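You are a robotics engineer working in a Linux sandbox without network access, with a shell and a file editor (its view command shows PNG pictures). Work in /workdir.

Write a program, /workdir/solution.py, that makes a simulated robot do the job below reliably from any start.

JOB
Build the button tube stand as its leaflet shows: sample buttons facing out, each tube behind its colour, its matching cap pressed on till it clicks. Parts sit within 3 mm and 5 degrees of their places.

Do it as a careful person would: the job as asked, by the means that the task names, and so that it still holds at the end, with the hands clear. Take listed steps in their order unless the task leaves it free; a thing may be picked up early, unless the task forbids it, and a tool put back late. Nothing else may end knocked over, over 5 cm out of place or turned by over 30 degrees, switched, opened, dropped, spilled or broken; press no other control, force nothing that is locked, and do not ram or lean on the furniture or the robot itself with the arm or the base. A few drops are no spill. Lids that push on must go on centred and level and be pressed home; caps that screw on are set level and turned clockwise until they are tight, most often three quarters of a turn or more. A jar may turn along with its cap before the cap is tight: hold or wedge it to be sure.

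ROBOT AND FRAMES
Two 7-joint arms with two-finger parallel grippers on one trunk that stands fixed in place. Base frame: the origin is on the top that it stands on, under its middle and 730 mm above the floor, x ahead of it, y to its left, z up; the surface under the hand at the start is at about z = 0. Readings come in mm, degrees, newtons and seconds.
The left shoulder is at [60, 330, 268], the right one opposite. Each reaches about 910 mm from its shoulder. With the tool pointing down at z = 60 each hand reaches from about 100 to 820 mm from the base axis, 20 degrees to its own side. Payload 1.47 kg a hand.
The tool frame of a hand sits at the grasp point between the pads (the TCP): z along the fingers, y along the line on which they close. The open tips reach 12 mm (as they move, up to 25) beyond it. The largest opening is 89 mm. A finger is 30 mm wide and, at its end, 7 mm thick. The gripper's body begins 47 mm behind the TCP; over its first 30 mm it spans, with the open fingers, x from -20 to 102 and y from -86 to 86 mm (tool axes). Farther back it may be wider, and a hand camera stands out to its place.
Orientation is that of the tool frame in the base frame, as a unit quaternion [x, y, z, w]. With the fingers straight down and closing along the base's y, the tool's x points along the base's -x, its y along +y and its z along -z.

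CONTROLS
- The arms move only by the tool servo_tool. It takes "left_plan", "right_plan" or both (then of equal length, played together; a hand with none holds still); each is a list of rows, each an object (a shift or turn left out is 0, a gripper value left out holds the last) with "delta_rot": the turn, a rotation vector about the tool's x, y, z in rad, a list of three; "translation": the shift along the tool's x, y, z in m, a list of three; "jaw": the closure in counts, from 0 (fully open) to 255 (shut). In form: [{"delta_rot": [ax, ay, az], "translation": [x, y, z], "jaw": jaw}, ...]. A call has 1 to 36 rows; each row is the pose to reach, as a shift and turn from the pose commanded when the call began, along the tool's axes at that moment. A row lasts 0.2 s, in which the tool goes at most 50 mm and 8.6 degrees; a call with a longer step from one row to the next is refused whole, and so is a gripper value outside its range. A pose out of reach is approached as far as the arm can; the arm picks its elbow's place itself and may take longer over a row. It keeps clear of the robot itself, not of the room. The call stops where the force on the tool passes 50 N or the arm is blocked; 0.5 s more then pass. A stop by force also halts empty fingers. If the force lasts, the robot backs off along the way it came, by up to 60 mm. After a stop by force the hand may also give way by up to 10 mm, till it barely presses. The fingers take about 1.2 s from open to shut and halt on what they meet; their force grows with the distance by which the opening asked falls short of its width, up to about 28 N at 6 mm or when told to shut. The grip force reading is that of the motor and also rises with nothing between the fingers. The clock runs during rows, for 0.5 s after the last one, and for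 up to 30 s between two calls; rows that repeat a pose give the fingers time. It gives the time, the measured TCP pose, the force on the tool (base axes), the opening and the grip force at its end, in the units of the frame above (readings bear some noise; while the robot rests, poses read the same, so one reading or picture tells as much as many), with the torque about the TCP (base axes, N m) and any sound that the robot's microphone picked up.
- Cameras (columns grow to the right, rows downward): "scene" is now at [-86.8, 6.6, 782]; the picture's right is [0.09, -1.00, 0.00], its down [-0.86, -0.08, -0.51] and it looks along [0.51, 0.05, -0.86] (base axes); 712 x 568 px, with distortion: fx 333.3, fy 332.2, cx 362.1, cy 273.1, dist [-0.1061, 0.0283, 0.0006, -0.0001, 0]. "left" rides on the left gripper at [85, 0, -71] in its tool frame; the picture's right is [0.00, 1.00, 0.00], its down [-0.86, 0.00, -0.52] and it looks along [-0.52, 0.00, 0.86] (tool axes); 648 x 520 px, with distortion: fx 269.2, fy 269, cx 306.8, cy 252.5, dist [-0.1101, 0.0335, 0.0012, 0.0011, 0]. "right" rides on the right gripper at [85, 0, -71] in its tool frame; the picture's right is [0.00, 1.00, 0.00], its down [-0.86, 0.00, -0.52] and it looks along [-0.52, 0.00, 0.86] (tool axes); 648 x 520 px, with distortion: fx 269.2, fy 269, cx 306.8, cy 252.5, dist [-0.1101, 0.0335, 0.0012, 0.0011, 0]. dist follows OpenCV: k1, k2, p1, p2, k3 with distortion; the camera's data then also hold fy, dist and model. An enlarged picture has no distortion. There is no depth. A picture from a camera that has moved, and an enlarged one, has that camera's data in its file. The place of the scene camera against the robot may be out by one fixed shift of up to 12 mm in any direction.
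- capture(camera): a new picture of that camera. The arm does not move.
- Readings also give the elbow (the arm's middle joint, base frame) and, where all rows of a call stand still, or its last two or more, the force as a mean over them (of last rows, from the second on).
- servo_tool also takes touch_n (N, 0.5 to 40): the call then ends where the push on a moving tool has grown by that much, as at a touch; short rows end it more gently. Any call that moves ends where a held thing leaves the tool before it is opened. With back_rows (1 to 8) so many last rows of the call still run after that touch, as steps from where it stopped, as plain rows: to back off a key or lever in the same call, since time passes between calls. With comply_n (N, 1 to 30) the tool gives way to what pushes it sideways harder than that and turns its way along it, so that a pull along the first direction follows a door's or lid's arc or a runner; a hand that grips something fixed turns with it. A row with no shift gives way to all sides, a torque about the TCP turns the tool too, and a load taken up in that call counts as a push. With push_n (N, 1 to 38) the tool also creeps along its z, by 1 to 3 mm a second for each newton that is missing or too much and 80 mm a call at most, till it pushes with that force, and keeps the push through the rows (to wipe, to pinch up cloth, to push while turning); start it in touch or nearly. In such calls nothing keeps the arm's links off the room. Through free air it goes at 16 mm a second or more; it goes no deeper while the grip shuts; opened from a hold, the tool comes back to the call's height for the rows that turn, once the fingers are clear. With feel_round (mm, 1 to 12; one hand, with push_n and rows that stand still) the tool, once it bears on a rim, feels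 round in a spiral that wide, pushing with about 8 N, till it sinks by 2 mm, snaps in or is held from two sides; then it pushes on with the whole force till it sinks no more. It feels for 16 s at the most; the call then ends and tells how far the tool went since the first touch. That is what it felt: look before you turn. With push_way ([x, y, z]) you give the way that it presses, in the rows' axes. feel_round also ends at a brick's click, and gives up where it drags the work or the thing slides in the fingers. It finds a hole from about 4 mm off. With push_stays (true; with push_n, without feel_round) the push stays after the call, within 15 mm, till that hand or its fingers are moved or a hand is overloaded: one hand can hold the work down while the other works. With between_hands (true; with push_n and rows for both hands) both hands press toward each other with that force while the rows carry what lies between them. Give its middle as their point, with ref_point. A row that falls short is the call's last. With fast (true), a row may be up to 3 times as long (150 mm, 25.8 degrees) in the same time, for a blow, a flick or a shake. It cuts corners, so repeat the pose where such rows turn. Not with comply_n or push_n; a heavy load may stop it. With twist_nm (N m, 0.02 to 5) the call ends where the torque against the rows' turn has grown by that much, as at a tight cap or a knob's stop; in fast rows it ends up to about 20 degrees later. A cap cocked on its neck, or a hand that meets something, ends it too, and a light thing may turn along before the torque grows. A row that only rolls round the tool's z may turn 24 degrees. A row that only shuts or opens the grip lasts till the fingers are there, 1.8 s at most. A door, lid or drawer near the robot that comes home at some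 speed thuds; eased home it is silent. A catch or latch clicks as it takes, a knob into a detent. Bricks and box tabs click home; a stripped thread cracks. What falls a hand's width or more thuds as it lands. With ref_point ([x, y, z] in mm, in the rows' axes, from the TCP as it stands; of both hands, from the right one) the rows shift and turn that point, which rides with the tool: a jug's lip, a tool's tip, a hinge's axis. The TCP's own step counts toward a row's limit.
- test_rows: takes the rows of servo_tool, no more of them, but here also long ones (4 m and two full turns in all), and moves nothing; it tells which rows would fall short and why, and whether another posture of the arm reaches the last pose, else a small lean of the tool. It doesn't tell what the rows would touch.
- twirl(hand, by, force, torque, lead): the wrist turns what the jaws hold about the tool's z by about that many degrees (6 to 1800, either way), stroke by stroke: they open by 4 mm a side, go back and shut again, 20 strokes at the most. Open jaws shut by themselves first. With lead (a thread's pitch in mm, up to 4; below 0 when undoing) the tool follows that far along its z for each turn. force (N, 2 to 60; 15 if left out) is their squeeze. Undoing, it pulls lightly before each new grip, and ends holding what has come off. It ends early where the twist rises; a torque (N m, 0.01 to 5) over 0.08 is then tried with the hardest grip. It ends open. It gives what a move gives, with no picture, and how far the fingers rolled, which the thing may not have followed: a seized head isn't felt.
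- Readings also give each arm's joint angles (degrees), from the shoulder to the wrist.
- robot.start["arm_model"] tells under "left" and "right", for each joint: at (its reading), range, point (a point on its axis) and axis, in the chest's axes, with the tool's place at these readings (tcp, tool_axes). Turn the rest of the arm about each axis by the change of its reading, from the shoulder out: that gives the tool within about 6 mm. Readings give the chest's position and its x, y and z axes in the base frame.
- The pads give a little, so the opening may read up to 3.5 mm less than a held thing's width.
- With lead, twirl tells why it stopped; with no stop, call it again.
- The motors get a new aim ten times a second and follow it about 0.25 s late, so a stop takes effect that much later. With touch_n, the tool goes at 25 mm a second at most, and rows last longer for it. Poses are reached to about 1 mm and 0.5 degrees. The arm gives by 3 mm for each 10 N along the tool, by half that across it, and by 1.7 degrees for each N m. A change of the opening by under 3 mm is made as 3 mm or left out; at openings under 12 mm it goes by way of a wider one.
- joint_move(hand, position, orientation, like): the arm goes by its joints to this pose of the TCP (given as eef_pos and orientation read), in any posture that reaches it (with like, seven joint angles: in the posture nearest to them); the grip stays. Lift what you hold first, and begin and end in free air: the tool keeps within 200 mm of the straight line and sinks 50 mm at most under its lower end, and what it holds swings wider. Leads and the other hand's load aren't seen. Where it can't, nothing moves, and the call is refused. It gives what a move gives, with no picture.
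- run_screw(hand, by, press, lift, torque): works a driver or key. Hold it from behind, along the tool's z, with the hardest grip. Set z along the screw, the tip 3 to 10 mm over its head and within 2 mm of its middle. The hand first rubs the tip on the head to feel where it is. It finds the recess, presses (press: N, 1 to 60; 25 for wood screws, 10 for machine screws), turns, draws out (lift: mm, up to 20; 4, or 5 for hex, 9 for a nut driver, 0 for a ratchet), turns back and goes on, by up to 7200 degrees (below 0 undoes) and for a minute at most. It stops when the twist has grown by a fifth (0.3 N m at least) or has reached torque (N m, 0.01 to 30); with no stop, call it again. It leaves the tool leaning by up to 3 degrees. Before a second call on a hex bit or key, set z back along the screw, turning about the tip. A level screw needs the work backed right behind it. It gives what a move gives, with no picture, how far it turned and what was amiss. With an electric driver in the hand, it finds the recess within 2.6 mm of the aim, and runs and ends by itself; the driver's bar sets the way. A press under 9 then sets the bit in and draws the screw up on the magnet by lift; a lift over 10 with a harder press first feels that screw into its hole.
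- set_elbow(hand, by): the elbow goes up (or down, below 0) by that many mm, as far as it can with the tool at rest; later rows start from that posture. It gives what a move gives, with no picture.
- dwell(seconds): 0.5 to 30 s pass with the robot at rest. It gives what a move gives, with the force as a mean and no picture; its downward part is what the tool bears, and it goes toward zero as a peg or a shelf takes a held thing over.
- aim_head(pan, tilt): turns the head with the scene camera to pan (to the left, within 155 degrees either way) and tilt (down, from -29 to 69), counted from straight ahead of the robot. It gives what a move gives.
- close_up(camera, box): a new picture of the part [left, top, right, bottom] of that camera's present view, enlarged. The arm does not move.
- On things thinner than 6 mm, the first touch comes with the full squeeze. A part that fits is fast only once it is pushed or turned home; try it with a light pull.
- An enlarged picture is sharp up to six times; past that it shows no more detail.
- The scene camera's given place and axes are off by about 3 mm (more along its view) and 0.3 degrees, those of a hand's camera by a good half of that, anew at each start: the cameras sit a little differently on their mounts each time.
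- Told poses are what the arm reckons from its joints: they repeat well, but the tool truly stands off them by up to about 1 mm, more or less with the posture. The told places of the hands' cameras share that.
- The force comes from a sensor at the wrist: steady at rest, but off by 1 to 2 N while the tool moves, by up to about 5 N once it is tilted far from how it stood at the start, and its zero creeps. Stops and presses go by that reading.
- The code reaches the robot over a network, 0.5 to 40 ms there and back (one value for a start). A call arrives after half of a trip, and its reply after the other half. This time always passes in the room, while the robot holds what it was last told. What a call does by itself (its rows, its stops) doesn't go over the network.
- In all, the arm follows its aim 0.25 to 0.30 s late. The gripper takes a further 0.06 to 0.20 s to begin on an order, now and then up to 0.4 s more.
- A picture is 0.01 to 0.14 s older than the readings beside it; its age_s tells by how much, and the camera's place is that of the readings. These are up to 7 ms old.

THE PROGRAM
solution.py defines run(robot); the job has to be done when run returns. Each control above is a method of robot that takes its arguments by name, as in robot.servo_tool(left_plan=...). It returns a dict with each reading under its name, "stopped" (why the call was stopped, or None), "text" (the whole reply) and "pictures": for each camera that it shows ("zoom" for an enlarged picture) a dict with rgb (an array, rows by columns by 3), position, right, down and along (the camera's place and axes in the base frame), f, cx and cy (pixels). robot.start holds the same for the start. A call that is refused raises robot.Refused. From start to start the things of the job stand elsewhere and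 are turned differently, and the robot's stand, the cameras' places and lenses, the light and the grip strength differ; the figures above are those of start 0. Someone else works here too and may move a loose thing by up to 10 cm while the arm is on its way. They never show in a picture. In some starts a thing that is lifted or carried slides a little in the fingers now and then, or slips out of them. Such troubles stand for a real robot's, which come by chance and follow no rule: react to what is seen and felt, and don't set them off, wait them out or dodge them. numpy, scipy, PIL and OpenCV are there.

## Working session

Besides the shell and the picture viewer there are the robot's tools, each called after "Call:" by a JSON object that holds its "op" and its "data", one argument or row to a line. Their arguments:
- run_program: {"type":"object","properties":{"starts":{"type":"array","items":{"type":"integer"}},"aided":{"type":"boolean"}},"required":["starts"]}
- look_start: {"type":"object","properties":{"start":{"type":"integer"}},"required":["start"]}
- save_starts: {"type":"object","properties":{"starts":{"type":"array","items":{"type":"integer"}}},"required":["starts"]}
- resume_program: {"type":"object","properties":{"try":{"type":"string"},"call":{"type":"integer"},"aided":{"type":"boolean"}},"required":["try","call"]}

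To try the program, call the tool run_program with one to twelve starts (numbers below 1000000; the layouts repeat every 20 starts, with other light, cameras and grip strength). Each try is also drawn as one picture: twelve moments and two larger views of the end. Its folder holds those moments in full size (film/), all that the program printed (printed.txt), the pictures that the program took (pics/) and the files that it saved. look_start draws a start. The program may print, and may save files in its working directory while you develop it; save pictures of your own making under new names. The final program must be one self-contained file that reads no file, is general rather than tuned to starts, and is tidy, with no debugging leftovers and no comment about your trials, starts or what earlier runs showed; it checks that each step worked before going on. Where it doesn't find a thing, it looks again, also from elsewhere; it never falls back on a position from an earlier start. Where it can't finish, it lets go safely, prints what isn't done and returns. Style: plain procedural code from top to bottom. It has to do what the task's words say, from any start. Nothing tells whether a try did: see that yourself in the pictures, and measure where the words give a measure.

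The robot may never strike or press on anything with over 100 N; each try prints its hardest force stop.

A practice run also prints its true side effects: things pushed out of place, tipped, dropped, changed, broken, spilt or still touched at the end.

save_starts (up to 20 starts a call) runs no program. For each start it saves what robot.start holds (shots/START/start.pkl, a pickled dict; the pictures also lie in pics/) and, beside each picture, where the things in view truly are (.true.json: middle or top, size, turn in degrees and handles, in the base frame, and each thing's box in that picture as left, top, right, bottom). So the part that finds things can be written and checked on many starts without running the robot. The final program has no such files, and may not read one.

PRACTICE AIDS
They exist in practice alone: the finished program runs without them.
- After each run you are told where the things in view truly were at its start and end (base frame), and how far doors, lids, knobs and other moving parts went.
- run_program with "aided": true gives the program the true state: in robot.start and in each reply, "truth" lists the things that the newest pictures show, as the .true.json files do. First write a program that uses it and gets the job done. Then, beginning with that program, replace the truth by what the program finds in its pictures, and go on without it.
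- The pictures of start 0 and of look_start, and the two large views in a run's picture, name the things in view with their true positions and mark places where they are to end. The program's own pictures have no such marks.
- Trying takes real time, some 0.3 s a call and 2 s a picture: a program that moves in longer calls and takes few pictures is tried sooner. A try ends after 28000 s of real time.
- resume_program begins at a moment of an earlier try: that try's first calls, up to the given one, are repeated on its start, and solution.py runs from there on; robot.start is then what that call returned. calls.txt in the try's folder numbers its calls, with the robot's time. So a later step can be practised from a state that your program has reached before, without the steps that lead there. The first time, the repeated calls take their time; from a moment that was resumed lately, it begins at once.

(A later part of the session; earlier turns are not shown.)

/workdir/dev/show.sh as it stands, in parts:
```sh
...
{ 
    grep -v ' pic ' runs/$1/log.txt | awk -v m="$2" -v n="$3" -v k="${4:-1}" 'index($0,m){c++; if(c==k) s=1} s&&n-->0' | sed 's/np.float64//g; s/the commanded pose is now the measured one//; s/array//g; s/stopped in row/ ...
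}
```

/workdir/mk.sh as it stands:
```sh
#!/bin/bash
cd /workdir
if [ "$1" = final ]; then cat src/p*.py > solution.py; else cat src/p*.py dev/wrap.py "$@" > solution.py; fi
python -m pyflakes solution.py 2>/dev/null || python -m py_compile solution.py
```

```bash
cd /workdir; python dev/lg.py runs/038_start53 runs/039_start53; sed 's/array//g; s/np.float64//g; s/  */ /g; s/ J \[[^]]*\]//' runs/038_start53/log.txt | grep -v ' pic ' | cut -c1-170 | sed -n 10,100p; cat dev/drop.py dev/xA.py dev/xB.py
```

```text
#### runs/038_start53
end piece: <<REFUSd>> <<REFUSd>> PICKFAIL S0.56@[167,-244,39] e[-3,1,-1] t134.0/134 HO:True RIM OK
#### runs/039_start53
end piece: HO:True OK
 grip (False, (26.00000000000001), (36.3), (11.1))
 REFUSED joint_move it found no way there; nothing moved
 11 l 171.5 joint at [225.4 83.6 263.7] hd 137.8 ln 7.6 F [0.4, 0.3, -0.1] w 88.9 
 REFUSED joint_move it found no way there; nothing moved
 !! pick end piece False
 !! take end piece False
 12 l 174.9 joint at [299.7 450.1 329.8] hd 90.0 ln 0.2 F [0.5, 0.2, 0.0] w 88.9 
 13 r 179.1 joint at [279.1 0.9 219.3] hd 180.2 ln 0.2 F [0.0, -0.7, 0.1] w 88.5 
 14 r 179.8 servo at [279.5 0.8 219.6] hd 180.2 ln 0.1 F [0.2, -0.5, 0.0] w 88.5 
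 track base sup 0.92 moved [-0.2 0.06 0. ] no truth
 16 r 184.4 joint at [ 300.2 -450.1 329.6] hd 269.8 ln 0.1 F [0.2, -0.6, 0.1] w 88.5 
 17 l 187.9 joint at [ 230.1 -278.4 220. ] hd 90.2 ln 0.1 F [-0.4, 0.5, -0.2] w 88.9 
 18 l 189.5 servo at [ 230.2 -279.2 219.8] hd 90.2 ln 0.2 F [-0.1, 0.5, -0.2] w 88.9 
 20 l 192.6 servo at [ 230.1 -243.9 220.5] hd 179.9 ln 0.1 F [0.1, -0.1, -0.4] w 88.9 
 22 l 195.7 servo at [ 230.2 -208.8 219.7] hd 270.2 ln 0.2 F [0.5, 0.4, 0.1] w 88.9 
 24 l 201.8 joint at [299.8 450.5 329.8] hd 89.9 ln 0.4 F [0.6, 0.5, -0.4] w 88.9 
 search end piece merit 0.56 (([ 167.49, -244.08, 39.3 ]), ([-179.54, -46.01, 179.89])) err [-2.51 0.92 -0.7 ] yaw -0.11 tilt 134.0/134
 !! relocate end piece True
 !! found_in_seat end piece False
 grip (False, (26.00000000000001), (27.3), (10.8))
 26 l 223.3 joint at [ 191.7 -243.9 205.5] hd 180.2 ln 15.9 F [0.8, 0.7, -0.1] w 88.9 
 27 l 224.7 servo at [ 191.5 -243.6 155. ] hd 179.9 ln 16.0 F [0.3, 0.7, 0.1] w 26.9 
 28 l 227.1 servo at [ 191.7 -243.3 108.8] hd 179.9 ln 16.1 F [0.2, 0.5, 0.1] w 26.9 {'touch_n': 6} 
 track end piece sup 0.89 moved [ 0.22 -0.03 -0.01] err [-2.29 0.9 -0.71] yaw -0.35 tilt 134.0/134
 30 l 228.2 servo at [ 191.7 -243.4 109.2] hd 179.9 ln 16.0 F [0.3, 0.5, 0.1] w 26.9 
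 31 l 230.2 servo at [ 182.5 -244.1 75.6] hd 179.9 ln 16.1 F [0.4, 0.7, -0.2] w 26.9 {'touch_n': 6} 
 32 l 231.6 servo at [ 182.6 -244.1 75.6] hd 179.9 ln 16.1 F [0.4, 0.8, -0.2] w 11.9 
 by_top False
 33 l 233.7 servo at [ 187.8 -242.8 294. ] hd 180.5 ln 15.1 F [5.6, 1.3, -5.3] w 11.9 
 34 l 236.3 servo at [355.2 -2.8 294.9] hd 179.9 ln 16.1 F [0.4, 0.8, -0.1] w 11.9 
 35 l 238.9 joint at [344.8 38.7 266. ] hd 269.8 ln 75.0 F [2.1, 1.3, 1.1] w 11.9 
 36 r 240.8 joint at [ 344.7 -153.9 296.7] hd 269.8 ln 74.8 F [-0.7, -0.5, 0.4] w 88.5 
 37 r 242.6 servo at [344.1 -63.7 276.4] hd 270.0 ln 74.8 F [-0.1, -0.4, -0.1] w 39.9 
 38 r 243.3 servo at [344.3 -63.8 276.6] hd 269.9 ln 74.7 F [0.1, -0.3, -0.1] w 39.9 
 39 r 245.3 servo at [344.6 -30. 268.3] hd 269.9 ln 74.7 F [0.0, -0.3, 0.3] w 39.9 {'touch_n': 6} 
 40 r 246.7 servo at [345.3 -30.1 267.7] hd 269.8 ln 75.1 F [2.4, -0.6, 0.1] w 11.9 
 41 l 247.8 servo at [344.9 38.4 266.3] hd 270.0 ln 75.0 F [1.9, 1.7, 1.6] w 26.2 
 42 l 249.0 servo at [344.8 82. 277.9] hd 270.0 ln 75.0 F [2.0, 1.0, 1.0] w 26.2 
 43 l 250.2 servo at [344.8 172.7 297. ] hd 270.3 ln 75.0 F [2.2, 1.6, 1.2] w 26.2 
 44 l 254.7 joint at [299.8 450.4 329.8] hd 90.0 ln 0.2 F [0.3, 0.1, -0.3] w 26.2 
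 !! hand_over True
 by_top True
 45 r 255.4 servo at [344.7 -30.1 267.8] hd 269.9 ln 75.1 F [-0.1, 0.0, 0.1] w 11.9 
 46 r 256.2 servo at [344.7 -30.1 267.8] hd 269.9 ln 75.1 F [0.0, 0.1, 0.3] w 11.9 
 47 r 260.5 joint at [345.7 -0.3 291.2] hd 180.2 ln 0.2 F [0.0, 0.0, 0.0] w 11.9 
 48 r 262.9 servo at [345.7 -0.4 115.8] hd 180.3 ln 0.2 F [0.1, -0.3, 0.2] w 11.9 
 49 r 265.0 servo at [ 209.7 -152.8 115.9] hd 180.3 ln 0.2 F [0.3, 0.2, -0.4] w 11.9 
 hold end piece [-0.26 -0. 31.03] err [3.3 0.16 0.87] yaw 0.34 tilt 0.5/9
 track base sup 0.90 moved [ 0.16 -0.04 0. ] no truth
 51 r 266.4 servo at [ 252.7 -152.3 116.1] hd 180.3 ln 0.2 F [-0.2, -0.1, -0.3] w 11.9 
 52 r 268.2 servo at [ 251.3 -152.5 95.5] hd 180.3 ln 0.3 F [-1.2, -0.3, 0.0] w 11.9 {'touch_n': 5} stopped in row 2 (right hand): the force on the tool changed by as muc
 53 r 269.3 servo at [ 251.9 -152.5 92.1] hd 180.3 ln 0.4 F [-0.1, -0.4, -3.0] w 11.9 {'touch_n': 12} stopped in row 1 (right hand): the force on the tool changed by as m
 54 r 286.5 servo at [ 249.7 -153. 86.8] hd 178.4 ln 0.4 F [-0.6, -1.5, 7.6] w 11.9 {'push_n': 8, 'feel_round': 4} 
 RIM end_piece
 55 r 288.1 servo at [ 249.8 -153. 86.8] hd 178.3 ln 0.5 F [0.0, 0.0, 0.4] w 25.9 
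 56 r 289.3 servo at [ 247.7 -154. 129.6] hd 178.9 ln 0.1 F [0.0, -0.9, -0.3] w 25.9 
 track base sup 0.88 moved [-3.65 0.83 0. ] no truth
 check end piece True err [-0.7 1.09 -0. ] yaw 0.61 tilt 0.0/0
 PRINT True
 58 r 291.0 servo at [ 247.2 -153.3 205. ] hd 178.9 ln 0.1 F [-0.4, -0.1, 0.1] w 25.9 
 59 r 294.9 joint at [ 299.7 -449.7 329.8] hd 269.8 ln 0.3 F [-0.2, 0.0, 0.0] w 25.9 

# ======== drop experiments
_rng=None
_play=play
def play(job,hand,rows,goal,**o):
    global _rng
    if _rng is None: _rng=np.random.default_rng(int(abs(job.robot.start['left_eef_pos'][0]*977+job.mounts['left'][0]*1e4)))
    st=[f.name for f in _tb.extract_stack()]
    if job.hold and 'bring' in st and _D['index'] in _D['drops']:
        if _D.get('plan') is None: _D['plan']=_rng.uniform(*_D.get('range',(1,12)))
        last=np.linalg.norm((goal@job.hold.pose-seat_of(job,job.hold.part))[:2,3])<np.hypot(*HANDLING[job.hold.part.kind].aside)+3
        if _D['plan']<len(rows) or last:
            k=int(_D['plan']) if _D['plan']<len(rows) else int(_rng.integers(len(rows)))
            rows=rows[:k+3]; rows[k]['jaw']=jaw_counts(job.hold.width+16); _D['drops'].remove(_D['index']); _D['plan']=None
            _p('   !! DROP',job.hold.part.name,'row',k); _play(job,hand,rows,goal,**o); command(job,'dwell',seconds=1); return
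        _D['plan']-=len(rows)
    _play(job,hand,rows,goal,**o)
_b2=build_in
def build_in(job,part):
    i=[p is part for p in job.parts].index(True)
    if i>_D['until']: return False
    if i in _D.get('skip',()): part.pose0=part.pose; return True
    return _b2(job,part)
def run(robot):
    try:
        job=new_job(robot); survey(job)
        for i,part in enumerate(job.parts):
            if i==0 or i in _D.get('skip',()) or i>_D['until'] or not part.carrier.seated: continue
            if build_in(job,part): part.pose,part.seated=seat_of(job,part),True
            else: _bi.print('FAILED',part.name)
        for hand in SIDE: park(job,hand)
    except Exception: _p('CRASH',_tb.format_exc()); _bi.print('CRASH',_tb.format_exc()[-200:])
def print(*a): _p('   PRINT',*a)
_D.update(drops=[1,2,3,4,4],until=4,cap=1300,range=(1,12))
_new_job=new_job
def new_job(robot):
    job=_new_job(robot); r=np.random.default_rng(int(abs(robot.start['left_eef_pos'][0]*131+job.mounts['left'][1]*1e4)))
    _D.update(drops=[int(i) for i in r.choice(range(5,12),4,replace=False)]+[12,13],until=13,cap=1700,range=(1,18)); return job
```

```bash
cd /workdir && cp -r src dev/src_1200 && ./mk.sh dev/drop.py dev/xA.py
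```

```text
(no output)
```

Call:
{"op": "run_program", "data": {
  "starts": [55,56,57,58,59,60,61,62,63,64],
  "aided": true
}}

```text
start 55: the program ran to its end; ended at 1306 s after 486 calls; force stops 0; side effects: none; picture: runs/040_start55/film.png
truly, at the start (base frame, mm): holed plate middle [355.0, 0.0, 26.0], turned -90.0 degrees; sample strip middle [438.0, 0.0, 31.0], turned -90.0 degrees; end piece middle [220.0, 245.0, 45.0], turned -90.0 degrees; end piece middle [220.0, -245.0, 45.0], turned -90.0 degrees; orange button tube middle [365.0, 295.0, 54.0], turned -90.0 degrees; pink button tube middle [300.0, 225.0, 54.0], turned -90.0 degrees; purple button tube middle [430.0, 295.0, 54.0], turned -90.0 degrees; blue button tube middle [300.0, 365.0, 54.0], turned -90.0 degrees; teal button tube middle [365.0, 365.0, 54.0], turned -90.0 degrees; white button tube middle [300.0, 295.0, 54.0], turned -90.0 degrees; black button tube middle [365.0, 225.0, 54.0], turned -90.0 degrees; orange tube cap middle [300.0, -295.0, 19.0], turned -90.0 degrees; pink tube cap middle [365.0, -365.0, 19.0], turned -90.0 degrees; purple tube cap middle [373.0, -222.0, 19.0], turned -117.0 degrees; blue tube cap middle [441.0, -310.0, 19.0], turned -9.0 degrees; teal tube cap middle [300.0, -225.0, 19.0], turned -90.0 degrees
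truly, at the end (base frame, mm): holed plate middle [250.0, 3.0, 60.0], turned -93.0 degrees; sample strip middle [357.0, 4.0, 22.0], turned -89.0 degrees; end piece middle [70.0, 162.0, 26.0], turned -88.0 degrees; end piece middle [243.0, -150.0, 56.0], turned 88.0 degrees; orange button tube middle [365.0, 295.0, 54.0], turned -90.0 degrees; pink button tube middle [300.0, 225.0, 54.0], turned -90.0 degrees; purple button tube middle [430.0, 295.0, 54.0], turned -90.0 degrees; blue button tube middle [300.0, 365.0, 54.0], turned -90.0 degrees; teal button tube middle [365.0, 365.0, 54.0], turned -90.0 degrees; white button tube middle [300.0, 295.0, 54.0], turned -90.0 degrees; black button tube middle [365.0, 225.0, 54.0], turned -90.0 degrees; orange tube cap middle [300.0, -295.0, 19.0], turned -90.0 degrees; pink tube cap middle [365.0, -365.0, 19.0], turned -90.0 degrees; purple tube cap middle [373.0, -222.0, 19.0], turned -117.0 degrees; blue tube cap middle [441.0, -310.0, 19.0], turned -9.0 degrees; teal tube cap middle [300.0, -225.0, 19.0], turned -90.0 degrees
FAILED end piece
FAILED holed plate
CRASH on.py", line 1466, in command
    if job.now['clock']>_D.get('cap',1300): raise SystemError('time cap')
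                                            ^^^^^^^^^^^^^^^^^^^^^^^^^^^^^
SystemError: time cap

start 56: the program ran to its end; ended at 1252 s after 551 calls; force stops 0; side effects: none; picture: runs/040_start56/film.png
truly, at the start (base frame, mm): holed plate middle [405.0, -150.0, 26.0], turned -90.0 degrees; sample strip middle [488.0, -150.0, 31.0], turned -90.0 degrees; end piece middle [270.0, 95.0, 45.0], turned -90.0 degrees; end piece middle [270.0, -395.0, 45.0], turned -90.0 degrees; orange button tube middle [415.0, 145.0, 54.0], turned -90.0 degrees; pink button tube middle [350.0, 75.0, 54.0], turned -90.0 degrees; purple button tube middle [480.0, 145.0, 54.0], turned -90.0 degrees; blue button tube middle [350.0, 215.0, 54.0], turned -90.0 degrees; teal button tube middle [415.0, 215.0, 54.0], turned -90.0 degrees; white button tube middle [350.0, 145.0, 54.0], turned -90.0 degrees; black button tube middle [415.0, 75.0, 54.0], turned -90.0 degrees; orange tube cap middle [350.0, -445.0, 19.0], turned -90.0 degrees; pink tube cap middle [415.0, -515.0, 19.0], turned -90.0 degrees; purple tube cap middle [402.0, -361.0, 19.0], turned 75.0 degrees; blue tube cap middle [480.0, -445.0, 19.0], turned -90.0 degrees; teal tube cap middle [350.0, -375.0, 19.0], turned -90.0 degrees
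truly, at the end (base frame, mm): holed plate middle [297.0, -133.0, 78.0], turned -91.0 degrees; sample strip middle [249.0, -131.0, 41.0], turned -91.0 degrees; end piece middle [301.0, 20.0, 56.0], turned -91.0 degrees; end piece middle [293.0, -285.0, 56.0], turned -91.0 degrees; orange button tube middle [415.0, 145.0, 54.0], turned -90.0 degrees; pink button tube middle [350.0, 75.0, 54.0], turned -90.0 degrees; purple button tube middle [480.0, 145.0, 54.0], turned -90.0 degrees; blue button tube middle [350.0, 215.0, 54.0], turned -90.0 degrees; teal button tube middle [415.0, 215.0, 54.0], turned -90.0 degrees; white button tube middle [350.0, 145.0, 54.0], turned -90.0 degrees; black button tube middle [415.0, 75.0, 54.0], turned -90.0 degrees; orange tube cap middle [350.0, -445.0, 19.0], turned -90.0 degrees; pink tube cap middle [415.0, -515.0, 19.0], turned -90.0 degrees; purple tube cap middle [402.0, -361.0, 19.0], turned 75.0 degrees; blue tube cap middle [480.0, -445.0, 19.0], turned -90.0 degrees; teal tube cap middle [350.0, -375.0, 19.0], turned -90.0 degrees

start 57: the program ran to its end; ended at 1058 s after 418 calls; force stops 0; side effects: none; picture: runs/040_start57/film.png
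truly, at the start (base frame, mm): holed plate middle [355.0, 0.0, 26.0], turned -90.0 degrees; sample strip middle [438.0, 0.0, 31.0], turned -90.0 degrees; end piece middle [220.0, 245.0, 45.0], turned -90.0 degrees; end piece middle [220.0, -245.0, 45.0], turned -90.0 degrees; orange button tube middle [365.0, 295.0, 54.0], turned -90.0 degrees; pink button tube middle [300.0, 225.0, 54.0], turned -90.0 degrees; purple button tube middle [430.0, 295.0, 54.0], turned -90.0 degrees; blue button tube middle [300.0, 365.0, 54.0], turned -90.0 degrees; teal button tube middle [365.0, 365.0, 54.0], turned -90.0 degrees; white button tube middle [300.0, 295.0, 54.0], turned -90.0 degrees; black button tube middle [365.0, 225.0, 54.0], turned -90.0 degrees; orange tube cap middle [300.0, -295.0, 19.0], turned -90.0 degrees; pink tube cap middle [365.0, -365.0, 19.0], turned -90.0 degrees; purple tube cap middle [365.0, -225.0, 19.0], turned -90.0 degrees; blue tube cap middle [430.0, -295.0, 19.0], turned -90.0 degrees; teal tube cap middle [300.0, -225.0, 19.0], turned -90.0 degrees
truly, at the end (base frame, mm): holed plate middle [253.0, -3.0, 60.0], turned -90.0 degrees; sample strip middle [204.0, -5.0, 41.0], turned -90.0 degrees; end piece middle [48.0, 199.0, 26.0], turned -101.0 degrees; end piece middle [253.0, -156.0, 56.0], turned -90.0 degrees; orange button tube middle [365.0, 295.0, 54.0], turned -90.0 degrees; pink button tube middle [300.0, 225.0, 54.0], turned -90.0 degrees; purple button tube middle [430.0, 295.0, 54.0], turned -90.0 degrees; blue button tube middle [300.0, 365.0, 54.0], turned -90.0 degrees; teal button tube middle [365.0, 365.0, 54.0], turned -90.0 degrees; white button tube middle [300.0, 295.0, 54.0], turned -90.0 degrees; black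 button tube middle [365.0, 225.0, 54.0], turned -90.0 degrees; orange tube cap middle [300.0, -295.0, 19.0], turned -90.0 degrees; pink tube cap middle [365.0, -365.0, 19.0], turned -90.0 degrees; purple tube cap middle [365.0, -225.0, 19.0], turned -90.0 degrees; blue tube cap middle [430.0, -295.0, 19.0], turned -90.0 degrees; teal tube cap middle [300.0, -225.0, 19.0], turned -90.0 degrees
FAILED end piece
FAILED holed plate

start 58: the program ran to its end; ended at 902 s after 419 calls; force stops 0; side effects: none; picture: runs/040_start58/film.png
truly, at the start (base frame, mm): holed plate middle [405.0, -100.0, 26.0], turned -90.0 degrees; sample strip middle [488.0, -100.0, 31.0], turned -90.0 degrees; end piece middle [270.0, 145.0, 45.0], turned -90.0 degrees; end piece middle [270.0, -345.0, 45.0], turned -90.0 degrees; orange button tube middle [415.0, 195.0, 54.0], turned -90.0 degrees; pink button tube middle [350.0, 125.0, 54.0], turned -90.0 degrees; purple button tube middle [480.0, 195.0, 54.0], turned -90.0 degrees; blue button tube middle [350.0, 265.0, 54.0], turned -90.0 degrees; teal button tube middle [415.0, 265.0, 54.0], turned -90.0 degrees; white button tube middle [350.0, 195.0, 54.0], turned -90.0 degrees; black button tube middle [415.0, 125.0, 54.0], turned -90.0 degrees; orange tube cap middle [350.0, -395.0, 19.0], turned -90.0 degrees; pink tube cap middle [415.0, -465.0, 19.0], turned -90.0 degrees; purple tube cap middle [415.0, -325.0, 19.0], turned -90.0 degrees; blue tube cap middle [480.0, -395.0, 19.0], turned -90.0 degrees; teal tube cap middle [350.0, -325.0, 19.0], turned -90.0 degrees
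truly, at the end (base frame, mm): holed plate middle [299.0, -103.0, 78.0], turned -89.0 degrees; sample strip middle [250.0, -104.0, 41.0], turned -89.0 degrees; end piece middle [297.0, 50.0, 56.0], turned -89.0 degrees; end piece middle [301.0, -256.0, 56.0], turned -89.0 degrees; orange button tube middle [415.0, 195.0, 54.0], turned -90.0 degrees; pink button tube middle [350.0, 125.0, 54.0], turned -90.0 degrees; purple button tube middle [480.0, 195.0, 54.0], turned -90.0 degrees; blue button tube middle [350.0, 265.0, 54.0], turned -90.0 degrees; teal button tube middle [415.0, 265.0, 54.0], turned -90.0 degrees; white button tube middle [350.0, 195.0, 54.0], turned -90.0 degrees; black button tube middle [415.0, 125.0, 54.0], turned -90.0 degrees; orange tube cap middle [350.0, -395.0, 19.0], turned -90.0 degrees; pink tube cap middle [415.0, -465.0, 19.0], turned -90.0 degrees; purple tube cap middle [415.0, -325.0, 19.0], turned -90.0 degrees; blue tube cap middle [480.0, -395.0, 19.0], turned -90.0 degrees; teal tube cap middle [350.0, -325.0, 19.0], turned -90.0 degrees

start 59: the program ran to its end; ended at 1304 s after 485 calls; force stops 2, the hardest at 64 N; side effects: none; picture: runs/040_start59/film.png
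truly, at the start (base frame, mm): holed plate middle [355.0, 0.0, 26.0], turned -90.0 degrees; sample strip middle [438.0, 0.0, 31.0], turned -90.0 degrees; end piece middle [220.0, 245.0, 45.0], turned -90.0 degrees; end piece middle [220.0, -245.0, 45.0], turned -90.0 degrees; orange button tube middle [365.0, 295.0, 54.0], turned -90.0 degrees; pink button tube middle [300.0, 225.0, 54.0], turned -90.0 degrees; purple button tube middle [430.0, 295.0, 54.0], turned -90.0 degrees; blue button tube middle [300.0, 365.0, 54.0], turned -90.0 degrees; teal button tube middle [382.0, 379.0, 54.0], turned -146.0 degrees; white button tube middle [300.0, 295.0, 54.0], turned -90.0 degrees; black button tube middle [365.0, 225.0, 54.0], turned -90.0 degrees; orange tube cap middle [300.0, -295.0, 19.0], turned -90.0 degrees; pink tube cap middle [365.0, -365.0, 19.0], turned -90.0 degrees; purple tube cap middle [381.0, -215.0, 19.0], turned 171.0 degrees; blue tube cap middle [449.0, -278.0, 19.0], turned -117.0 degrees; teal tube cap middle [300.0, -225.0, 19.0], turned -90.0 degrees
truly, at the end (base frame, mm): holed plate middle [260.0, 2.0, 46.0], turned -89.0 degrees; sample strip middle [438.0, 0.0, 31.0], turned -90.0 degrees; end piece middle [177.0, 191.0, 15.0], turned -31.0 degrees; end piece middle [229.0, -192.0, 30.0], turned -90.0 degrees; orange button tube middle [365.0, 295.0, 54.0], turned -90.0 degrees; pink button tube middle [300.0, 225.0, 54.0], turned -90.0 degrees; purple button tube middle [430.0, 295.0, 54.0], turned -90.0 degrees; blue button tube middle [300.0, 365.0, 54.0], turned -90.0 degrees; teal button tube middle [382.0, 379.0, 54.0], turned -146.0 degrees; white button tube middle [300.0, 295.0, 54.0], turned -90.0 degrees; black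 button tube middle [365.0, 225.0, 54.0], turned -90.0 degrees; orange tube cap middle [300.0, -295.0, 19.0], turned -90.0 degrees; pink tube cap middle [365.0, -365.0, 19.0], turned -90.0 degrees; purple tube cap middle [381.0, -215.0, 19.0], turned 171.0 degrees; blue tube cap middle [449.0, -278.0, 19.0], turned -117.0 degrees; teal tube cap middle [299.0, -227.0, 19.0], turned -91.0 degrees
FAILED end piece
FAILED end piece
CRASH on.py", line 1466, in command
    if job.now['clock']>_D.get('cap',1300): raise SystemError('time cap')
                                            ^^^^^^^^^^^^^^^^^^^^^^^^^^^^^
SystemError: time cap

start 60: the program ran to its end; ended at 1300 s after 472 calls; force stops 0; side effects: none; picture: runs/040_start60/film.png
truly, at the start (base frame, mm): holed plate middle [355.0, 0.0, 26.0], turned -90.0 degrees; sample strip middle [438.0, 0.0, 31.0], turned -90.0 degrees; end piece middle [220.0, 245.0, 45.0], turned -90.0 degrees; end piece middle [220.0, -245.0, 45.0], turned -90.0 degrees; orange button tube middle [365.0, 295.0, 54.0], turned -90.0 degrees; pink button tube middle [300.0, 225.0, 54.0], turned -90.0 degrees; purple button tube middle [430.0, 295.0, 54.0], turned -90.0 degrees; blue button tube middle [300.0, 365.0, 54.0], turned -90.0 degrees; teal button tube middle [365.0, 365.0, 54.0], turned -90.0 degrees; white button tube middle [300.0, 295.0, 54.0], turned -90.0 degrees; black button tube middle [365.0, 225.0, 54.0], turned -90.0 degrees; orange tube cap middle [300.0, -295.0, 19.0], turned -90.0 degrees; pink tube cap middle [384.0, -365.0, 19.0], turned 150.0 degrees; purple tube cap middle [365.0, -225.0, 19.0], turned -90.0 degrees; blue tube cap middle [433.0, -277.0, 19.0], turned 91.0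 degrees; teal tube cap middle [300.0, -225.0, 19.0], turned -90.0 degrees
truly, at the end (base frame, mm): holed plate middle [251.0, 1.0, 60.0], turned -90.0 degrees; sample strip middle [435.0, 1.0, 31.0], turned -90.0 degrees; end piece middle [169.0, 199.0, 15.0], turned -13.0 degrees; end piece middle [252.0, -152.0, 56.0], turned 90.0 degrees; orange button tube middle [365.0, 295.0, 54.0], turned -90.0 degrees; pink button tube middle [300.0, 225.0, 54.0], turned -90.0 degrees; purple button tube middle [430.0, 295.0, 54.0], turned -90.0 degrees; blue button tube middle [300.0, 365.0, 54.0], turned -90.0 degrees; teal button tube middle [365.0, 365.0, 54.0], turned -90.0 degrees; white button tube middle [300.0, 295.0, 54.0], turned -90.0 degrees; black button tube middle [365.0, 225.0, 54.0], turned -90.0 degrees; orange tube cap middle [300.0, -295.0, 19.0], turned -90.0 degrees; pink tube cap middle [384.0, -365.0, 19.0], turned 150.0 degrees; purple tube cap middle [365.0, -225.0, 19.0], turned -90.0 degrees; blue tube cap middle [433.0, -277.0, 19.0], turned 91.0 degrees; teal tube cap middle [300.0, -225.0, 19.0], turned -90.0 degrees
FAILED end piece
CRASH on.py", line 1466, in command
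    if job.now['clock']>_D.get('cap',1300): raise SystemError('time cap')
                                            ^^^^^^^^^^^^^^^^^^^^^^^^^^^^^
SystemError: time cap

start 61: the program ran to its end; ended at 1300 s after 498 calls; force stops 0; side effects: none; picture: runs/040_start61/film.png
truly, at the start (base frame, mm): holed plate middle [405.0, 50.0, 26.0], turned -90.0 degrees; sample strip middle [488.0, 50.0, 31.0], turned -90.0 degrees; end piece middle [270.0, 295.0, 45.0], turned -90.0 degrees; end piece middle [270.0, -195.0, 45.0], turned -90.0 degrees; orange button tube middle [415.0, 345.0, 54.0], turned -90.0 degrees; pink button tube middle [350.0, 275.0, 54.0], turned -90.0 degrees; purple button tube middle [480.0, 345.0, 54.0], turned -90.0 degrees; blue button tube middle [350.0, 415.0, 54.0], turned -90.0 degrees; teal button tube middle [415.0, 415.0, 54.0], turned -90.0 degrees; white button tube middle [350.0, 345.0, 54.0], turned -90.0 degrees; black button tube middle [415.0, 275.0, 54.0], turned -90.0 degrees; orange tube cap middle [350.0, -245.0, 19.0], turned -90.0 degrees; pink tube cap middle [415.0, -315.0, 19.0], turned -90.0 degrees; purple tube cap middle [398.0, -168.0, 19.0], turned -81.0 degrees; blue tube cap middle [480.0, -245.0, 19.0], turned -90.0 degrees; teal tube cap middle [350.0, -175.0, 19.0], turned -90.0 degrees
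truly, at the end (base frame, mm): holed plate middle [302.0, 51.0, 60.0], turned -90.0 degrees; sample strip middle [408.0, 57.0, 26.0], turned -90.0 degrees; end piece middle [166.0, 272.0, 6.0], turned 113.0 degrees; end piece middle [302.0, -102.0, 56.0], turned -90.0 degrees; orange button tube middle [415.0, 345.0, 54.0], turned -90.0 degrees; pink button tube middle [350.0, 275.0, 54.0], turned -90.0 degrees; purple button tube middle [480.0, 345.0, 54.0], turned -90.0 degrees; blue button tube middle [350.0, 415.0, 54.0], turned -90.0 degrees; teal button tube middle [415.0, 415.0, 54.0], turned -90.0 degrees; white button tube middle [350.0, 345.0, 54.0], turned -90.0 degrees; black button tube middle [415.0, 275.0, 54.0], turned -90.0 degrees; orange tube cap middle [350.0, -245.0, 19.0], turned -90.0 degrees; pink tube cap middle [415.0, -315.0, 19.0], turned -90.0 degrees; purple tube cap middle [418.0, -137.0, 19.0], turned -81.0 degrees; blue tube cap middle [480.0, -245.0, 19.0], turned -90.0 degrees; teal tube cap middle [350.0, -175.0, 19.0], turned -90.0 degrees
FAILED end piece
FAILED holed plate
CRASH on.py", line 1466, in command
    if job.now['clock']>_D.get('cap',1300): raise SystemError('time cap')
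                                            ^^^^^^^^^^^^^^^^^^^^^^^^^^^^^
SystemError: time cap

start 62: the program ran to its end; ended at 1300 s after 457 calls; force stops 0; side effects: pressed on wall left with the arm or base; picture: runs/040_start62/film.png
truly, at the start (base frame, mm): holed plate middle [355.0, 0.0, 26.0], turned -90.0 degrees; sample strip middle [438.0, 0.0, 31.0], turned -90.0 degrees; end piece middle [220.0, 245.0, 45.0], turned -90.0 degrees; end piece middle [220.0, -245.0, 45.0], turned -90.0 degrees; orange button tube middle [365.0, 295.0, 54.0], turned -90.0 degrees; pink button tube middle [300.0, 225.0, 54.0], turned -90.0 degrees; purple button tube middle [430.0, 295.0, 54.0], turned -90.0 degrees; blue button tube middle [300.0, 365.0, 54.0], turned -90.0 degrees; teal button tube middle [365.0, 365.0, 54.0], turned -90.0 degrees; white button tube middle [300.0, 295.0, 54.0], turned -90.0 degrees; black button tube middle [365.0, 225.0, 54.0], turned -90.0 degrees; orange tube cap middle [319.0, -309.0, 19.0], turned 88.0 degrees; pink tube cap middle [365.0, -365.0, 19.0], turned -90.0 degrees; purple tube cap middle [365.0, -225.0, 19.0], turned -90.0 degrees; blue tube cap middle [441.0, -290.0, 19.0], turned 115.0 degrees; teal tube cap middle [300.0, -225.0, 19.0], turned -90.0 degrees
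truly, at the end (base frame, mm): holed plate middle [355.0, 0.0, 26.0], turned -90.0 degrees; sample strip middle [436.0, 0.0, 31.0], turned -90.0 degrees; end piece middle [214.0, 162.0, 69.0], turned -95.0 degrees; end piece middle [179.0, -191.0, 15.0], turned -156.0 degrees; orange button tube middle [365.0, 295.0, 54.0], turned -90.0 degrees; pink button tube middle [300.0, 225.0, 54.0], turned -90.0 degrees; purple button tube middle [430.0, 295.0, 54.0], turned -90.0 degrees; blue button tube middle [300.0, 365.0, 54.0], turned -90.0 degrees; teal button tube middle [365.0, 365.0, 54.0], turned -90.0 degrees; white button tube middle [300.0, 295.0, 54.0], turned -90.0 degrees; black button tube middle [365.0, 225.0, 54.0], turned -90.0 degrees; orange tube cap middle [319.0, -309.0, 19.0], turned 88.0 degrees; pink tube cap middle [365.0, -365.0, 19.0], turned -90.0 degrees; purple tube cap middle [365.0, -225.0, 19.0], turned -90.0 degrees; blue tube cap middle [441.0, -290.0, 19.0], turned 115.0 degrees; teal tube cap middle [300.0, -225.0, 19.0], turned -90.0 degrees
FAILED end piece
FAILED end piece
CRASH on.py", line 1466, in command
    if job.now['clock']>_D.get('cap',1300): raise SystemError('time cap')
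                                            ^^^^^^^^^^^^^^^^^^^^^^^^^^^^^
SystemError: time cap

start 63: the program ran to its end; ended at 1305 s after 460 calls; force stops 0; side effects: none; picture: runs/040_start63/film.png
truly, at the start (base frame, mm): holed plate middle [355.0, 0.0, 26.0], turned -90.0 degrees; sample strip middle [438.0, 0.0, 31.0], turned -90.0 degrees; end piece middle [220.0, 245.0, 45.0], turned -90.0 degrees; end piece middle [220.0, -245.0, 45.0], turned -90.0 degrees; orange button tube middle [365.0, 295.0, 54.0], turned -90.0 degrees; pink button tube middle [300.0, 225.0, 54.0], turned -90.0 degrees; purple button tube middle [430.0, 295.0, 54.0], turned -90.0 degrees; blue button tube middle [300.0, 365.0, 54.0], turned -90.0 degrees; teal button tube middle [365.0, 365.0, 54.0], turned -90.0 degrees; white button tube middle [300.0, 295.0, 54.0], turned -90.0 degrees; black button tube middle [365.0, 225.0, 54.0], turned -90.0 degrees; orange tube cap middle [300.0, -295.0, 19.0], turned -90.0 degrees; pink tube cap middle [365.0, -365.0, 19.0], turned -90.0 degrees; purple tube cap middle [365.0, -225.0, 19.0], turned -90.0 degrees; blue tube cap middle [430.0, -295.0, 19.0], turned -90.0 degrees; teal tube cap middle [286.0, -207.0, 19.0], turned -18.0 degrees
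truly, at the end (base frame, mm): holed plate middle [252.0, 0.0, 46.0], turned -90.0 degrees; sample strip middle [435.0, 0.0, 31.0], turned -90.0 degrees; end piece middle [262.0, 123.0, 39.0], turned 89.0 degrees; end piece middle [277.0, -209.0, 38.0], turned -91.0 degrees; orange button tube middle [364.0, 295.0, 54.0], turned -90.0 degrees; pink button tube middle [300.0, 225.0, 54.0], turned -90.0 degrees; purple button tube middle [429.0, 295.0, 54.0], turned -90.0 degrees; blue button tube middle [299.0, 365.0, 54.0], turned -90.0 degrees; teal button tube middle [364.0, 365.0, 54.0], turned -90.0 degrees; white button tube middle [299.0, 295.0, 54.0], turned -90.0 degrees; black button tube middle [364.0, 225.0, 54.0], turned -90.0 degrees; orange tube cap middle [300.0, -295.0, 19.0], turned -90.0 degrees; pink tube cap middle [365.0, -365.0, 19.0], turned -90.0 degrees; purple tube cap middle [365.0, -225.0, 19.0], turned -90.0 degrees; blue tube cap middle [430.0, -295.0, 19.0], turned -90.0 degrees; teal tube cap middle [315.0, -206.0, 19.0], turned -13.0 degrees
FAILED end piece
FAILED end piece
CRASH on.py", line 1466, in command
    if job.now['clock']>_D.get('cap',1300): raise SystemError('time cap')
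                                            ^^^^^^^^^^^^^^^^^^^^^^^^^^^^^
SystemError: time cap

start 64: the program ran to its end; ended at 1300 s after 504 calls; force stops 0; side effects: pressed on wall left with the arm or base; picture: runs/040_start64/film.png
truly, at the start (base frame, mm): holed plate middle [355.0, 0.0, 26.0], turned -90.0 degrees; sample strip middle [438.0, 0.0, 31.0], turned -90.0 degrees; end piece middle [220.0, 245.0, 45.0], turned -90.0 degrees; end piece middle [220.0, -245.0, 45.0], turned -90.0 degrees; orange button tube middle [365.0, 295.0, 54.0], turned -90.0 degrees; pink button tube middle [300.0, 225.0, 54.0], turned -90.0 degrees; purple button tube middle [430.0, 295.0, 54.0], turned -90.0 degrees; blue button tube middle [300.0, 365.0, 54.0], turned -90.0 degrees; teal button tube middle [365.0, 365.0, 54.0], turned -90.0 degrees; white button tube middle [300.0, 295.0, 54.0], turned -90.0 degrees; black button tube middle [365.0, 225.0, 54.0], turned -90.0 degrees; orange tube cap middle [300.0, -295.0, 19.0], turned -90.0 degrees; pink tube cap middle [365.0, -365.0, 19.0], turned -90.0 degrees; purple tube cap middle [365.0, -211.0, 19.0], turned 109.0 degrees; blue tube cap middle [430.0, -295.0, 19.0], turned -90.0 degrees; teal tube cap middle [300.0, -225.0, 19.0], turned -90.0 degrees
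truly, at the end (base frame, mm): holed plate middle [253.0, 4.0, 60.0], turned -90.0 degrees; sample strip middle [437.0, 3.0, 38.0], turned -89.0 degrees; end piece middle [208.0, 156.0, 59.0], turned -92.0 degrees; end piece middle [252.0, -149.0, 56.0], turned -90.0 degrees; orange button tube middle [365.0, 295.0, 54.0], turned -90.0 degrees; pink button tube middle [300.0, 225.0, 54.0], turned -90.0 degrees; purple button tube middle [430.0, 295.0, 54.0], turned -90.0 degrees; blue button tube middle [300.0, 365.0, 54.0], turned -90.0 degrees; teal button tube middle [365.0, 365.0, 54.0], turned -90.0 degrees; white button tube middle [300.0, 295.0, 54.0], turned -90.0 degrees; black button tube middle [365.0, 225.0, 54.0], turned -90.0 degrees; orange tube cap middle [300.0, -295.0, 19.0], turned -90.0 degrees; pink tube cap middle [365.0, -365.0, 19.0], turned -90.0 degrees; purple tube cap middle [365.0, -211.0, 19.0], turned 109.0 degrees; blue tube cap middle [430.0, -295.0, 19.0], turned -90.0 degrees; teal tube cap middle [300.0, -225.0, 19.0], turned -90.0 degrees
FAILED end piece
FAILED holed plate
CRASH on.py", line 1466, in command
    if job.now['clock']>_D.get('cap',1300): raise SystemError('time cap')
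                                            ^^^^^^^^^^^^^^^^^^^^^^^^^^^^^
SystemError: time cap
```

```bash
cd /workdir; python dev/lg.py runs/040_start* | grep -E '^(####|end)' | cut -c1-1500
```

```text
#### runs/040_start55
end piece: DROP x S0.65@[216,-242,27] e[1,-2,0] t90.6/90 <<REFUSd>> <<REFUSd>> S0.60@[216,-242,27] e[1,-2,0] t89.7/90 HO:True RIM OK
end piece: DROP x S0.40@[224,226,39] e[13,66,-30] t17.6/0 S0.47@[474,128,38] e[263,-32,-31] t12.1/0 S0.43@[247,160,52] e[36,0,-17] t13.6/0 S0.37@[221,226,37] e[10,66,-32] t24.5/0 S0.35@[249,155,64] e[38,-5,-5] t7.5/0
#### runs/040_start56
end piece: DROP x S0.63@[270,96,45] e[0,1,0] t0.3/0 S0.67@[270,96,45] e[0,1,0] t0.1/0 OK
end piece: DROP x S0.57@[271,-395,44] e[1,0,-1] t0.8/0 S0.55@[271,-395,45] e[1,0,0] t0.9/0 RIM OK
#### runs/040_start57
end piece: DROP x S0.40@[465,155,30] e[417,-44,4] t139.5/90 S0.47@[475,-161,39] e[255,84,-6] t143.1/0 S0.36@[482,-297,42] e[262,-52,-3] t178.7/0 S0.36@[246,155,64] e[198,-44,38] t12.5/90 S0.36@[226,121,30] e[178,-78,4] t81.3/90
end piece: <<REFUSd>> DROP x S0.60@[219,-245,46] e[0,0,1] t0.3/0 S0.64@[219,-246,45] e[0,-1,0] t0.4/0 RIM OK
#### runs/040_start58
end piece: DROP x S0.61@[265,83,44] e[1,0,-1] t0.5/0 RIM OK
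end piece: DROP x S0.56@[270,-345,44] e[1,-1,-1] t1.9/0 S0.58@[270,-345,45] e[1,-1,0] t1.3/0 OK
#### runs/040_start59
end piece: DROP x S0.56@[230,-192,30] e[1,0,0] t66.0/65 PICKFAIL S0.56@[230,-192,29] e[1,0,-1] t66.0/65 PICKFAIL <<72 r stopped (right hand): the arm was blocked (forearm on someth>> <<74 r stopped (right hand): the arm was blocked; the commanded pos>> <<REFUSd>> <<REFUSd>> <<77 l stopped in row 12 (right hand): the force on the tool passed>> S0.48@[229,-193,29] e[0,-1,-1] t65.4/65 <<REFUSd>> <<REFUSd>> PICKFAIL ROOM <<86 l stopped in row 12 (right hand): the force on the tool passed>> S0.51@[230,-193,28] e[1,-1,-2] t65.2/65 <<REFUSd>> <<REFUSd>> PICKFAIL ROOM <<REFUSd>> <<REFUSd>> S0.56@[230,-193,28] e[1,-1,-2] t65.7/65 ROOM S0.57@[230,-192,29] e[1,0,-1] t65.7/65 ROOM S0.57@[230,-192,29] e[1,0,-1] t66.5/65 ROOM S0.57@[230,-192,29] e[1,0,-1] t65.8/65 ROOM S0.57@[230,-192,29] e[1,0,-1] t65.9/65 ROOM S0.58@[230,-193,29] e[1,-1,-1] t65.5/65
end piece: DROP x S0.53@[219,194,28] e[-1,0,-1] t66.9/64 DRAG S0.52@[194,191,29] e[-1,0,-1] t62.5/63 <<REFUSd>> <<REFUSd>> PICKFAIL S0.51@[194,192,29] e[-1,1,-1] t62.4/63 <<REFUSd>> <<REFUSd>> PICKFAIL S0.53@[194,191,29] e[-1,0,-1] t62.5/63 DRAG S0.51@[176,190,15] e[-1,-1,0] t90.5/90 <<REFUSd>> <<REFUSd>> PICKFAIL S0.51@[176,190,14] e[-1,-1,-1] t90.2/90 <<REFUSd>> <<REFUSd>> PICKFAIL S0.51@[176,190,14] e[-1,-1,-1] t89.7/90 <<REFUSd>> <<REFUSd>> PICKFAIL S0.52@[176,190,15] e[-1,-1,0] t90.7/90 <<REFUSd>> <<REFUSd>> PICKFAIL S0.52@[176,190,15] e[-1,-1,0] t91.0/90 <<REFUSd>> <<REFUSd>> PICKFAIL S0.51@[176,190,15] e[-1,-1,0] t89.8/90
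#### runs/040_start60
end piece: DROP x S0.54@[220,199,34] e[1,0,0] t78.8/78 DRAG S0.53@[194,198,35] e[1,-1,1] t79.1/78 <<REFUSd>> <<REFUSd>> PICKFAIL S0.53@[194,199,34] e[1,0,0] t78.5/78 <<REFUSd>> <<REFUSd>> PICKFAIL S0.54@[194,199,34] e[1,0,0] t78.3/78 <<REFUSd>> <<REFUSd>> PICKFAIL S0.52@[194,199,34] e[1,0,0] t78.5/78 <<REFUSd>> <<REFUSd>> PICKFAIL S0.53@[194,199,34] e[1,0,0] t78.7/78 <<REFUSd>> <<REFUSd>> PICKFAIL S0.51@[194,198,35] e[1,0,1] t78.1/78 DRAG S0.52@[171,199,21] e[1,0,1] t94.3/94 <<REFUSd>> <<REFUSd>> PICKFAIL S0.53@[171,199,20] e[1,0,0] t93.7/94 <<REFUSd>> <<REFUSd>> PICKFAIL S0.53@[171,199,20] e[1,0,0] t93.8/94
end piece: DROP x S0.53@[220,-124,39] e[0,0,0] t90.0/90 PICKFAIL S0.54@[220,-124,38] e[0,0,-1] t90.7/90 HO:True RIM OK
#### runs/040_start61
end piece: DROP x S0.59@[198,-153,13] e[0,1,-1] t100.6/100 S0.59@[198,-153,13] e[0,1,-1] t100.3/100 SLIP HO:False S0.54@[206,-158,14] e[0,0,-1] t90.6/90 HO:True OK
end piece: DROP x S0.50@[166,272,6] e[0,0,0] t88.8/90 S0.50@[166,272,6] e[0,0,0] t90.2/90 <<REFUSd>> <<REFUSd>> PICKFAIL S0.50@[166,272,6] e[0,0,0] t90.1/90 <<REFUSd>> <<REFUSd>> PICKFAIL S0.50@[166,272,6] e[0,0,0] t90.4/90 <<REFUSd>> <<REFUSd>> PICKFAIL S0.50@[166,272,6] e[0,0,0] t90.5/90 <<REFUSd>> <<REFUSd>> PICKFAIL S0.51@[166,272,6] e[0,0,0] t90.1/90 <<REFUSd>> <<REFUSd>> PICKFAIL S0.49@[166,272,6] e[0,0,0] t90.3/90 <<REFUSd>> <<REFUSd>> PICKFAIL S0.50@[166,272,6] e[0,0,0] t90.6/90 <<REFUSd>> <<REFUSd>> PICKFAIL S0.51@[166,272,6] e[0,0,0] t90.0/90 <<REFUSd>> <<REFUSd>> PICKFAIL <<250 rstopped (right hand): the arm was blocked (forearm on someth>> <<252 rstopped (right hand): the arm was blocked (forearm on someth>> <<REFUSd>> <<REFUSd>> S0.38@[167,273,5] e[1,1,-1] t90.2/90 S0.51@[167,272,5] e[1,0,-1] t89.0/90 S0.49@[166,272,6] e[0,0,0] t89.9/90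 <<REFUSd>> <<REFUSd>> DRAG S0.50@[166,272,6] e[0,0,0] t90.2/90
#### runs/040_start62
end piece: DROP x S0.58@[200,-193,29] e[1,1,-1] t65.1/64 PICKFAIL S0.62@[200,-194,30] e[1,0,0] t63.5/64 PICKFAIL <<73 r stopped in row 3 (right hand): the arm was blocked (upper ar>> <<REFUSd>> <<REFUSd>> S0.52@[200,-193,30] e[1,1,0] t64.6/64 PICKFAIL S0.62@[200,-194,30] e[1,0,0] t63.4/64 DRAG S0.50@[180,-191,14] e[1,0,-1] t90.6/90 <<REFUSd>> <<REFUSd>> PICKFAIL S0.52@[179,-191,15] e[0,0,0] t89.9/90 <<REFUSd>> <<REFUSd>> PICKFAIL S0.53@[179,-191,15] e[0,0,0] t89.8/90 <<REFUSd>> <<REFUSd>> PICKFAIL <<REFUSd>> S0.52@[179,-191,15] e[0,0,0] t88.3/90 <<REFUSd>> <<REFUSd>> PICKFAIL <<REFUSd>> S0.53@[179,-191,15] e[0,0,0] t89.8/90 <<REFUSd>> <<REFUSd>> PICKFAIL S0.53@[180,-192,15] e[1,0,0] t89.7/90
end piece: DROP x S0.39@[222,226,38] e[8,64,-31] t20.4/0 S0.45@[476,170,34] e[262,8,-35] t80.9/0 S0.44@[480,127,38] e[266,-35,-31] t122.2/0 DRAG S0.42@[481,128,48] e[267,-34,-21] t27.7/0 DRAG S0.40@[482,128,46] e[268,-34,-23] t28.0/0 S0.49@[477,139,31] e[263,-23,-38] t139.3/0 S0.43@[481,118,48] e[267,-44,-21] t23.6/0 DRAG S0.43@[481,113,48] e[267,-49,-21] t22.5/0 DRAG S0.41@[481,121,49] e[267,-41,-20] t114.5/0 DRAG S0.42@[482,120,54] e[268,-42,-15] t24.0/0 DRAG S0.41@[482,127,50] e[268,-35,-19] t116.7/0 DRAG S0.42@[482,123,49] e[268,-39,-20] t25.3/0 DRAG S0.42@[482,117,52] e[268,-45,-17] t25.9/0 DRAG S0.43@[482,116,50] e[268,-46,-19] t26.8/0
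#### runs/040_start63
end piece: DROP x S0.37@[224,227,39] e[-38,104,0] t17.3/90 S0.45@[476,175,29] e[214,52,-10] t124.6/90 S0.42@[480,54,48] e[218,-69,9] t1.6/90 S0.40@[481,180,34] e[219,57,-5] t89.8/90 S0.41@[225,228,35] e[-37,105,-4] t17.1/90
end piece: DROP x S0.53@[277,-208,38] e[0,1,0] t81.3/82 <<REFUSd>> <<REFUSd>> PICKFAIL S0.57@[277,-209,37] e[0,0,-1] t82.4/82 <<REFUSd>> <<REFUSd>> PICKFAIL S0.56@[278,-208,36] e[1,1,-2] t81.9/82 <<REFUSd>> <<REFUSd>> PICKFAIL S0.57@[277,-208,36] e[0,1,-2] t81.7/82 <<REFUSd>> <<REFUSd>> PICKFAIL S0.59@[277,-208,38] e[0,1,0] t81.8/82 <<REFUSd>> <<REFUSd>> PICKFAIL S0.59@[278,-208,37] e[1,1,-1] t81.5/82 PICKFAIL ROOM S0.57@[278,-209,37] e[1,0,-1] t81.4/82 PICKFAIL ROOM S0.57@[277,-208,38] e[0,1,0] t82.0/82 notrack:cap PICKFAIL ROOM S0.58@[278,-208,37] e[1,1,-1] t82.1/82 notrack:cap PICKFAIL ROOM S0.60@[277,-208,37] e[0,1,-1] t81.8/82
#### runs/040_start64
end piece: DROP notrack:base x S0.37@[256,159,46] e[47,4,-23] t149.5/0 S0.41@[249,153,57] e[40,-2,-12] t2.4/0 S0.39@[245,152,54] e[36,-3,-15] t121.1/0 S0.39@[255,150,68] e[46,-5,-1] t5.3/0 S0.38@[243,152,56] e[34,-3,-13] t171.9/0
end piece: DROP x S0.61@[220,-212,24] e[0,0,1] t103.9/104 PICKFAIL <<135 rstopped in row 2 (right hand): the arm was blocked (upper ar>> <<137 rstopped in row 2 (right hand): the arm was blocked (forearm >> <<REFUSd>> <<REFUSd>> S0.55@[220,-212,24] e[0,0,1] t103.2/104 HO:True notrack:base x S0.62@[220,-245,45] e[-1,0,0] t0.3/0 <<REFUSd>> OK
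```

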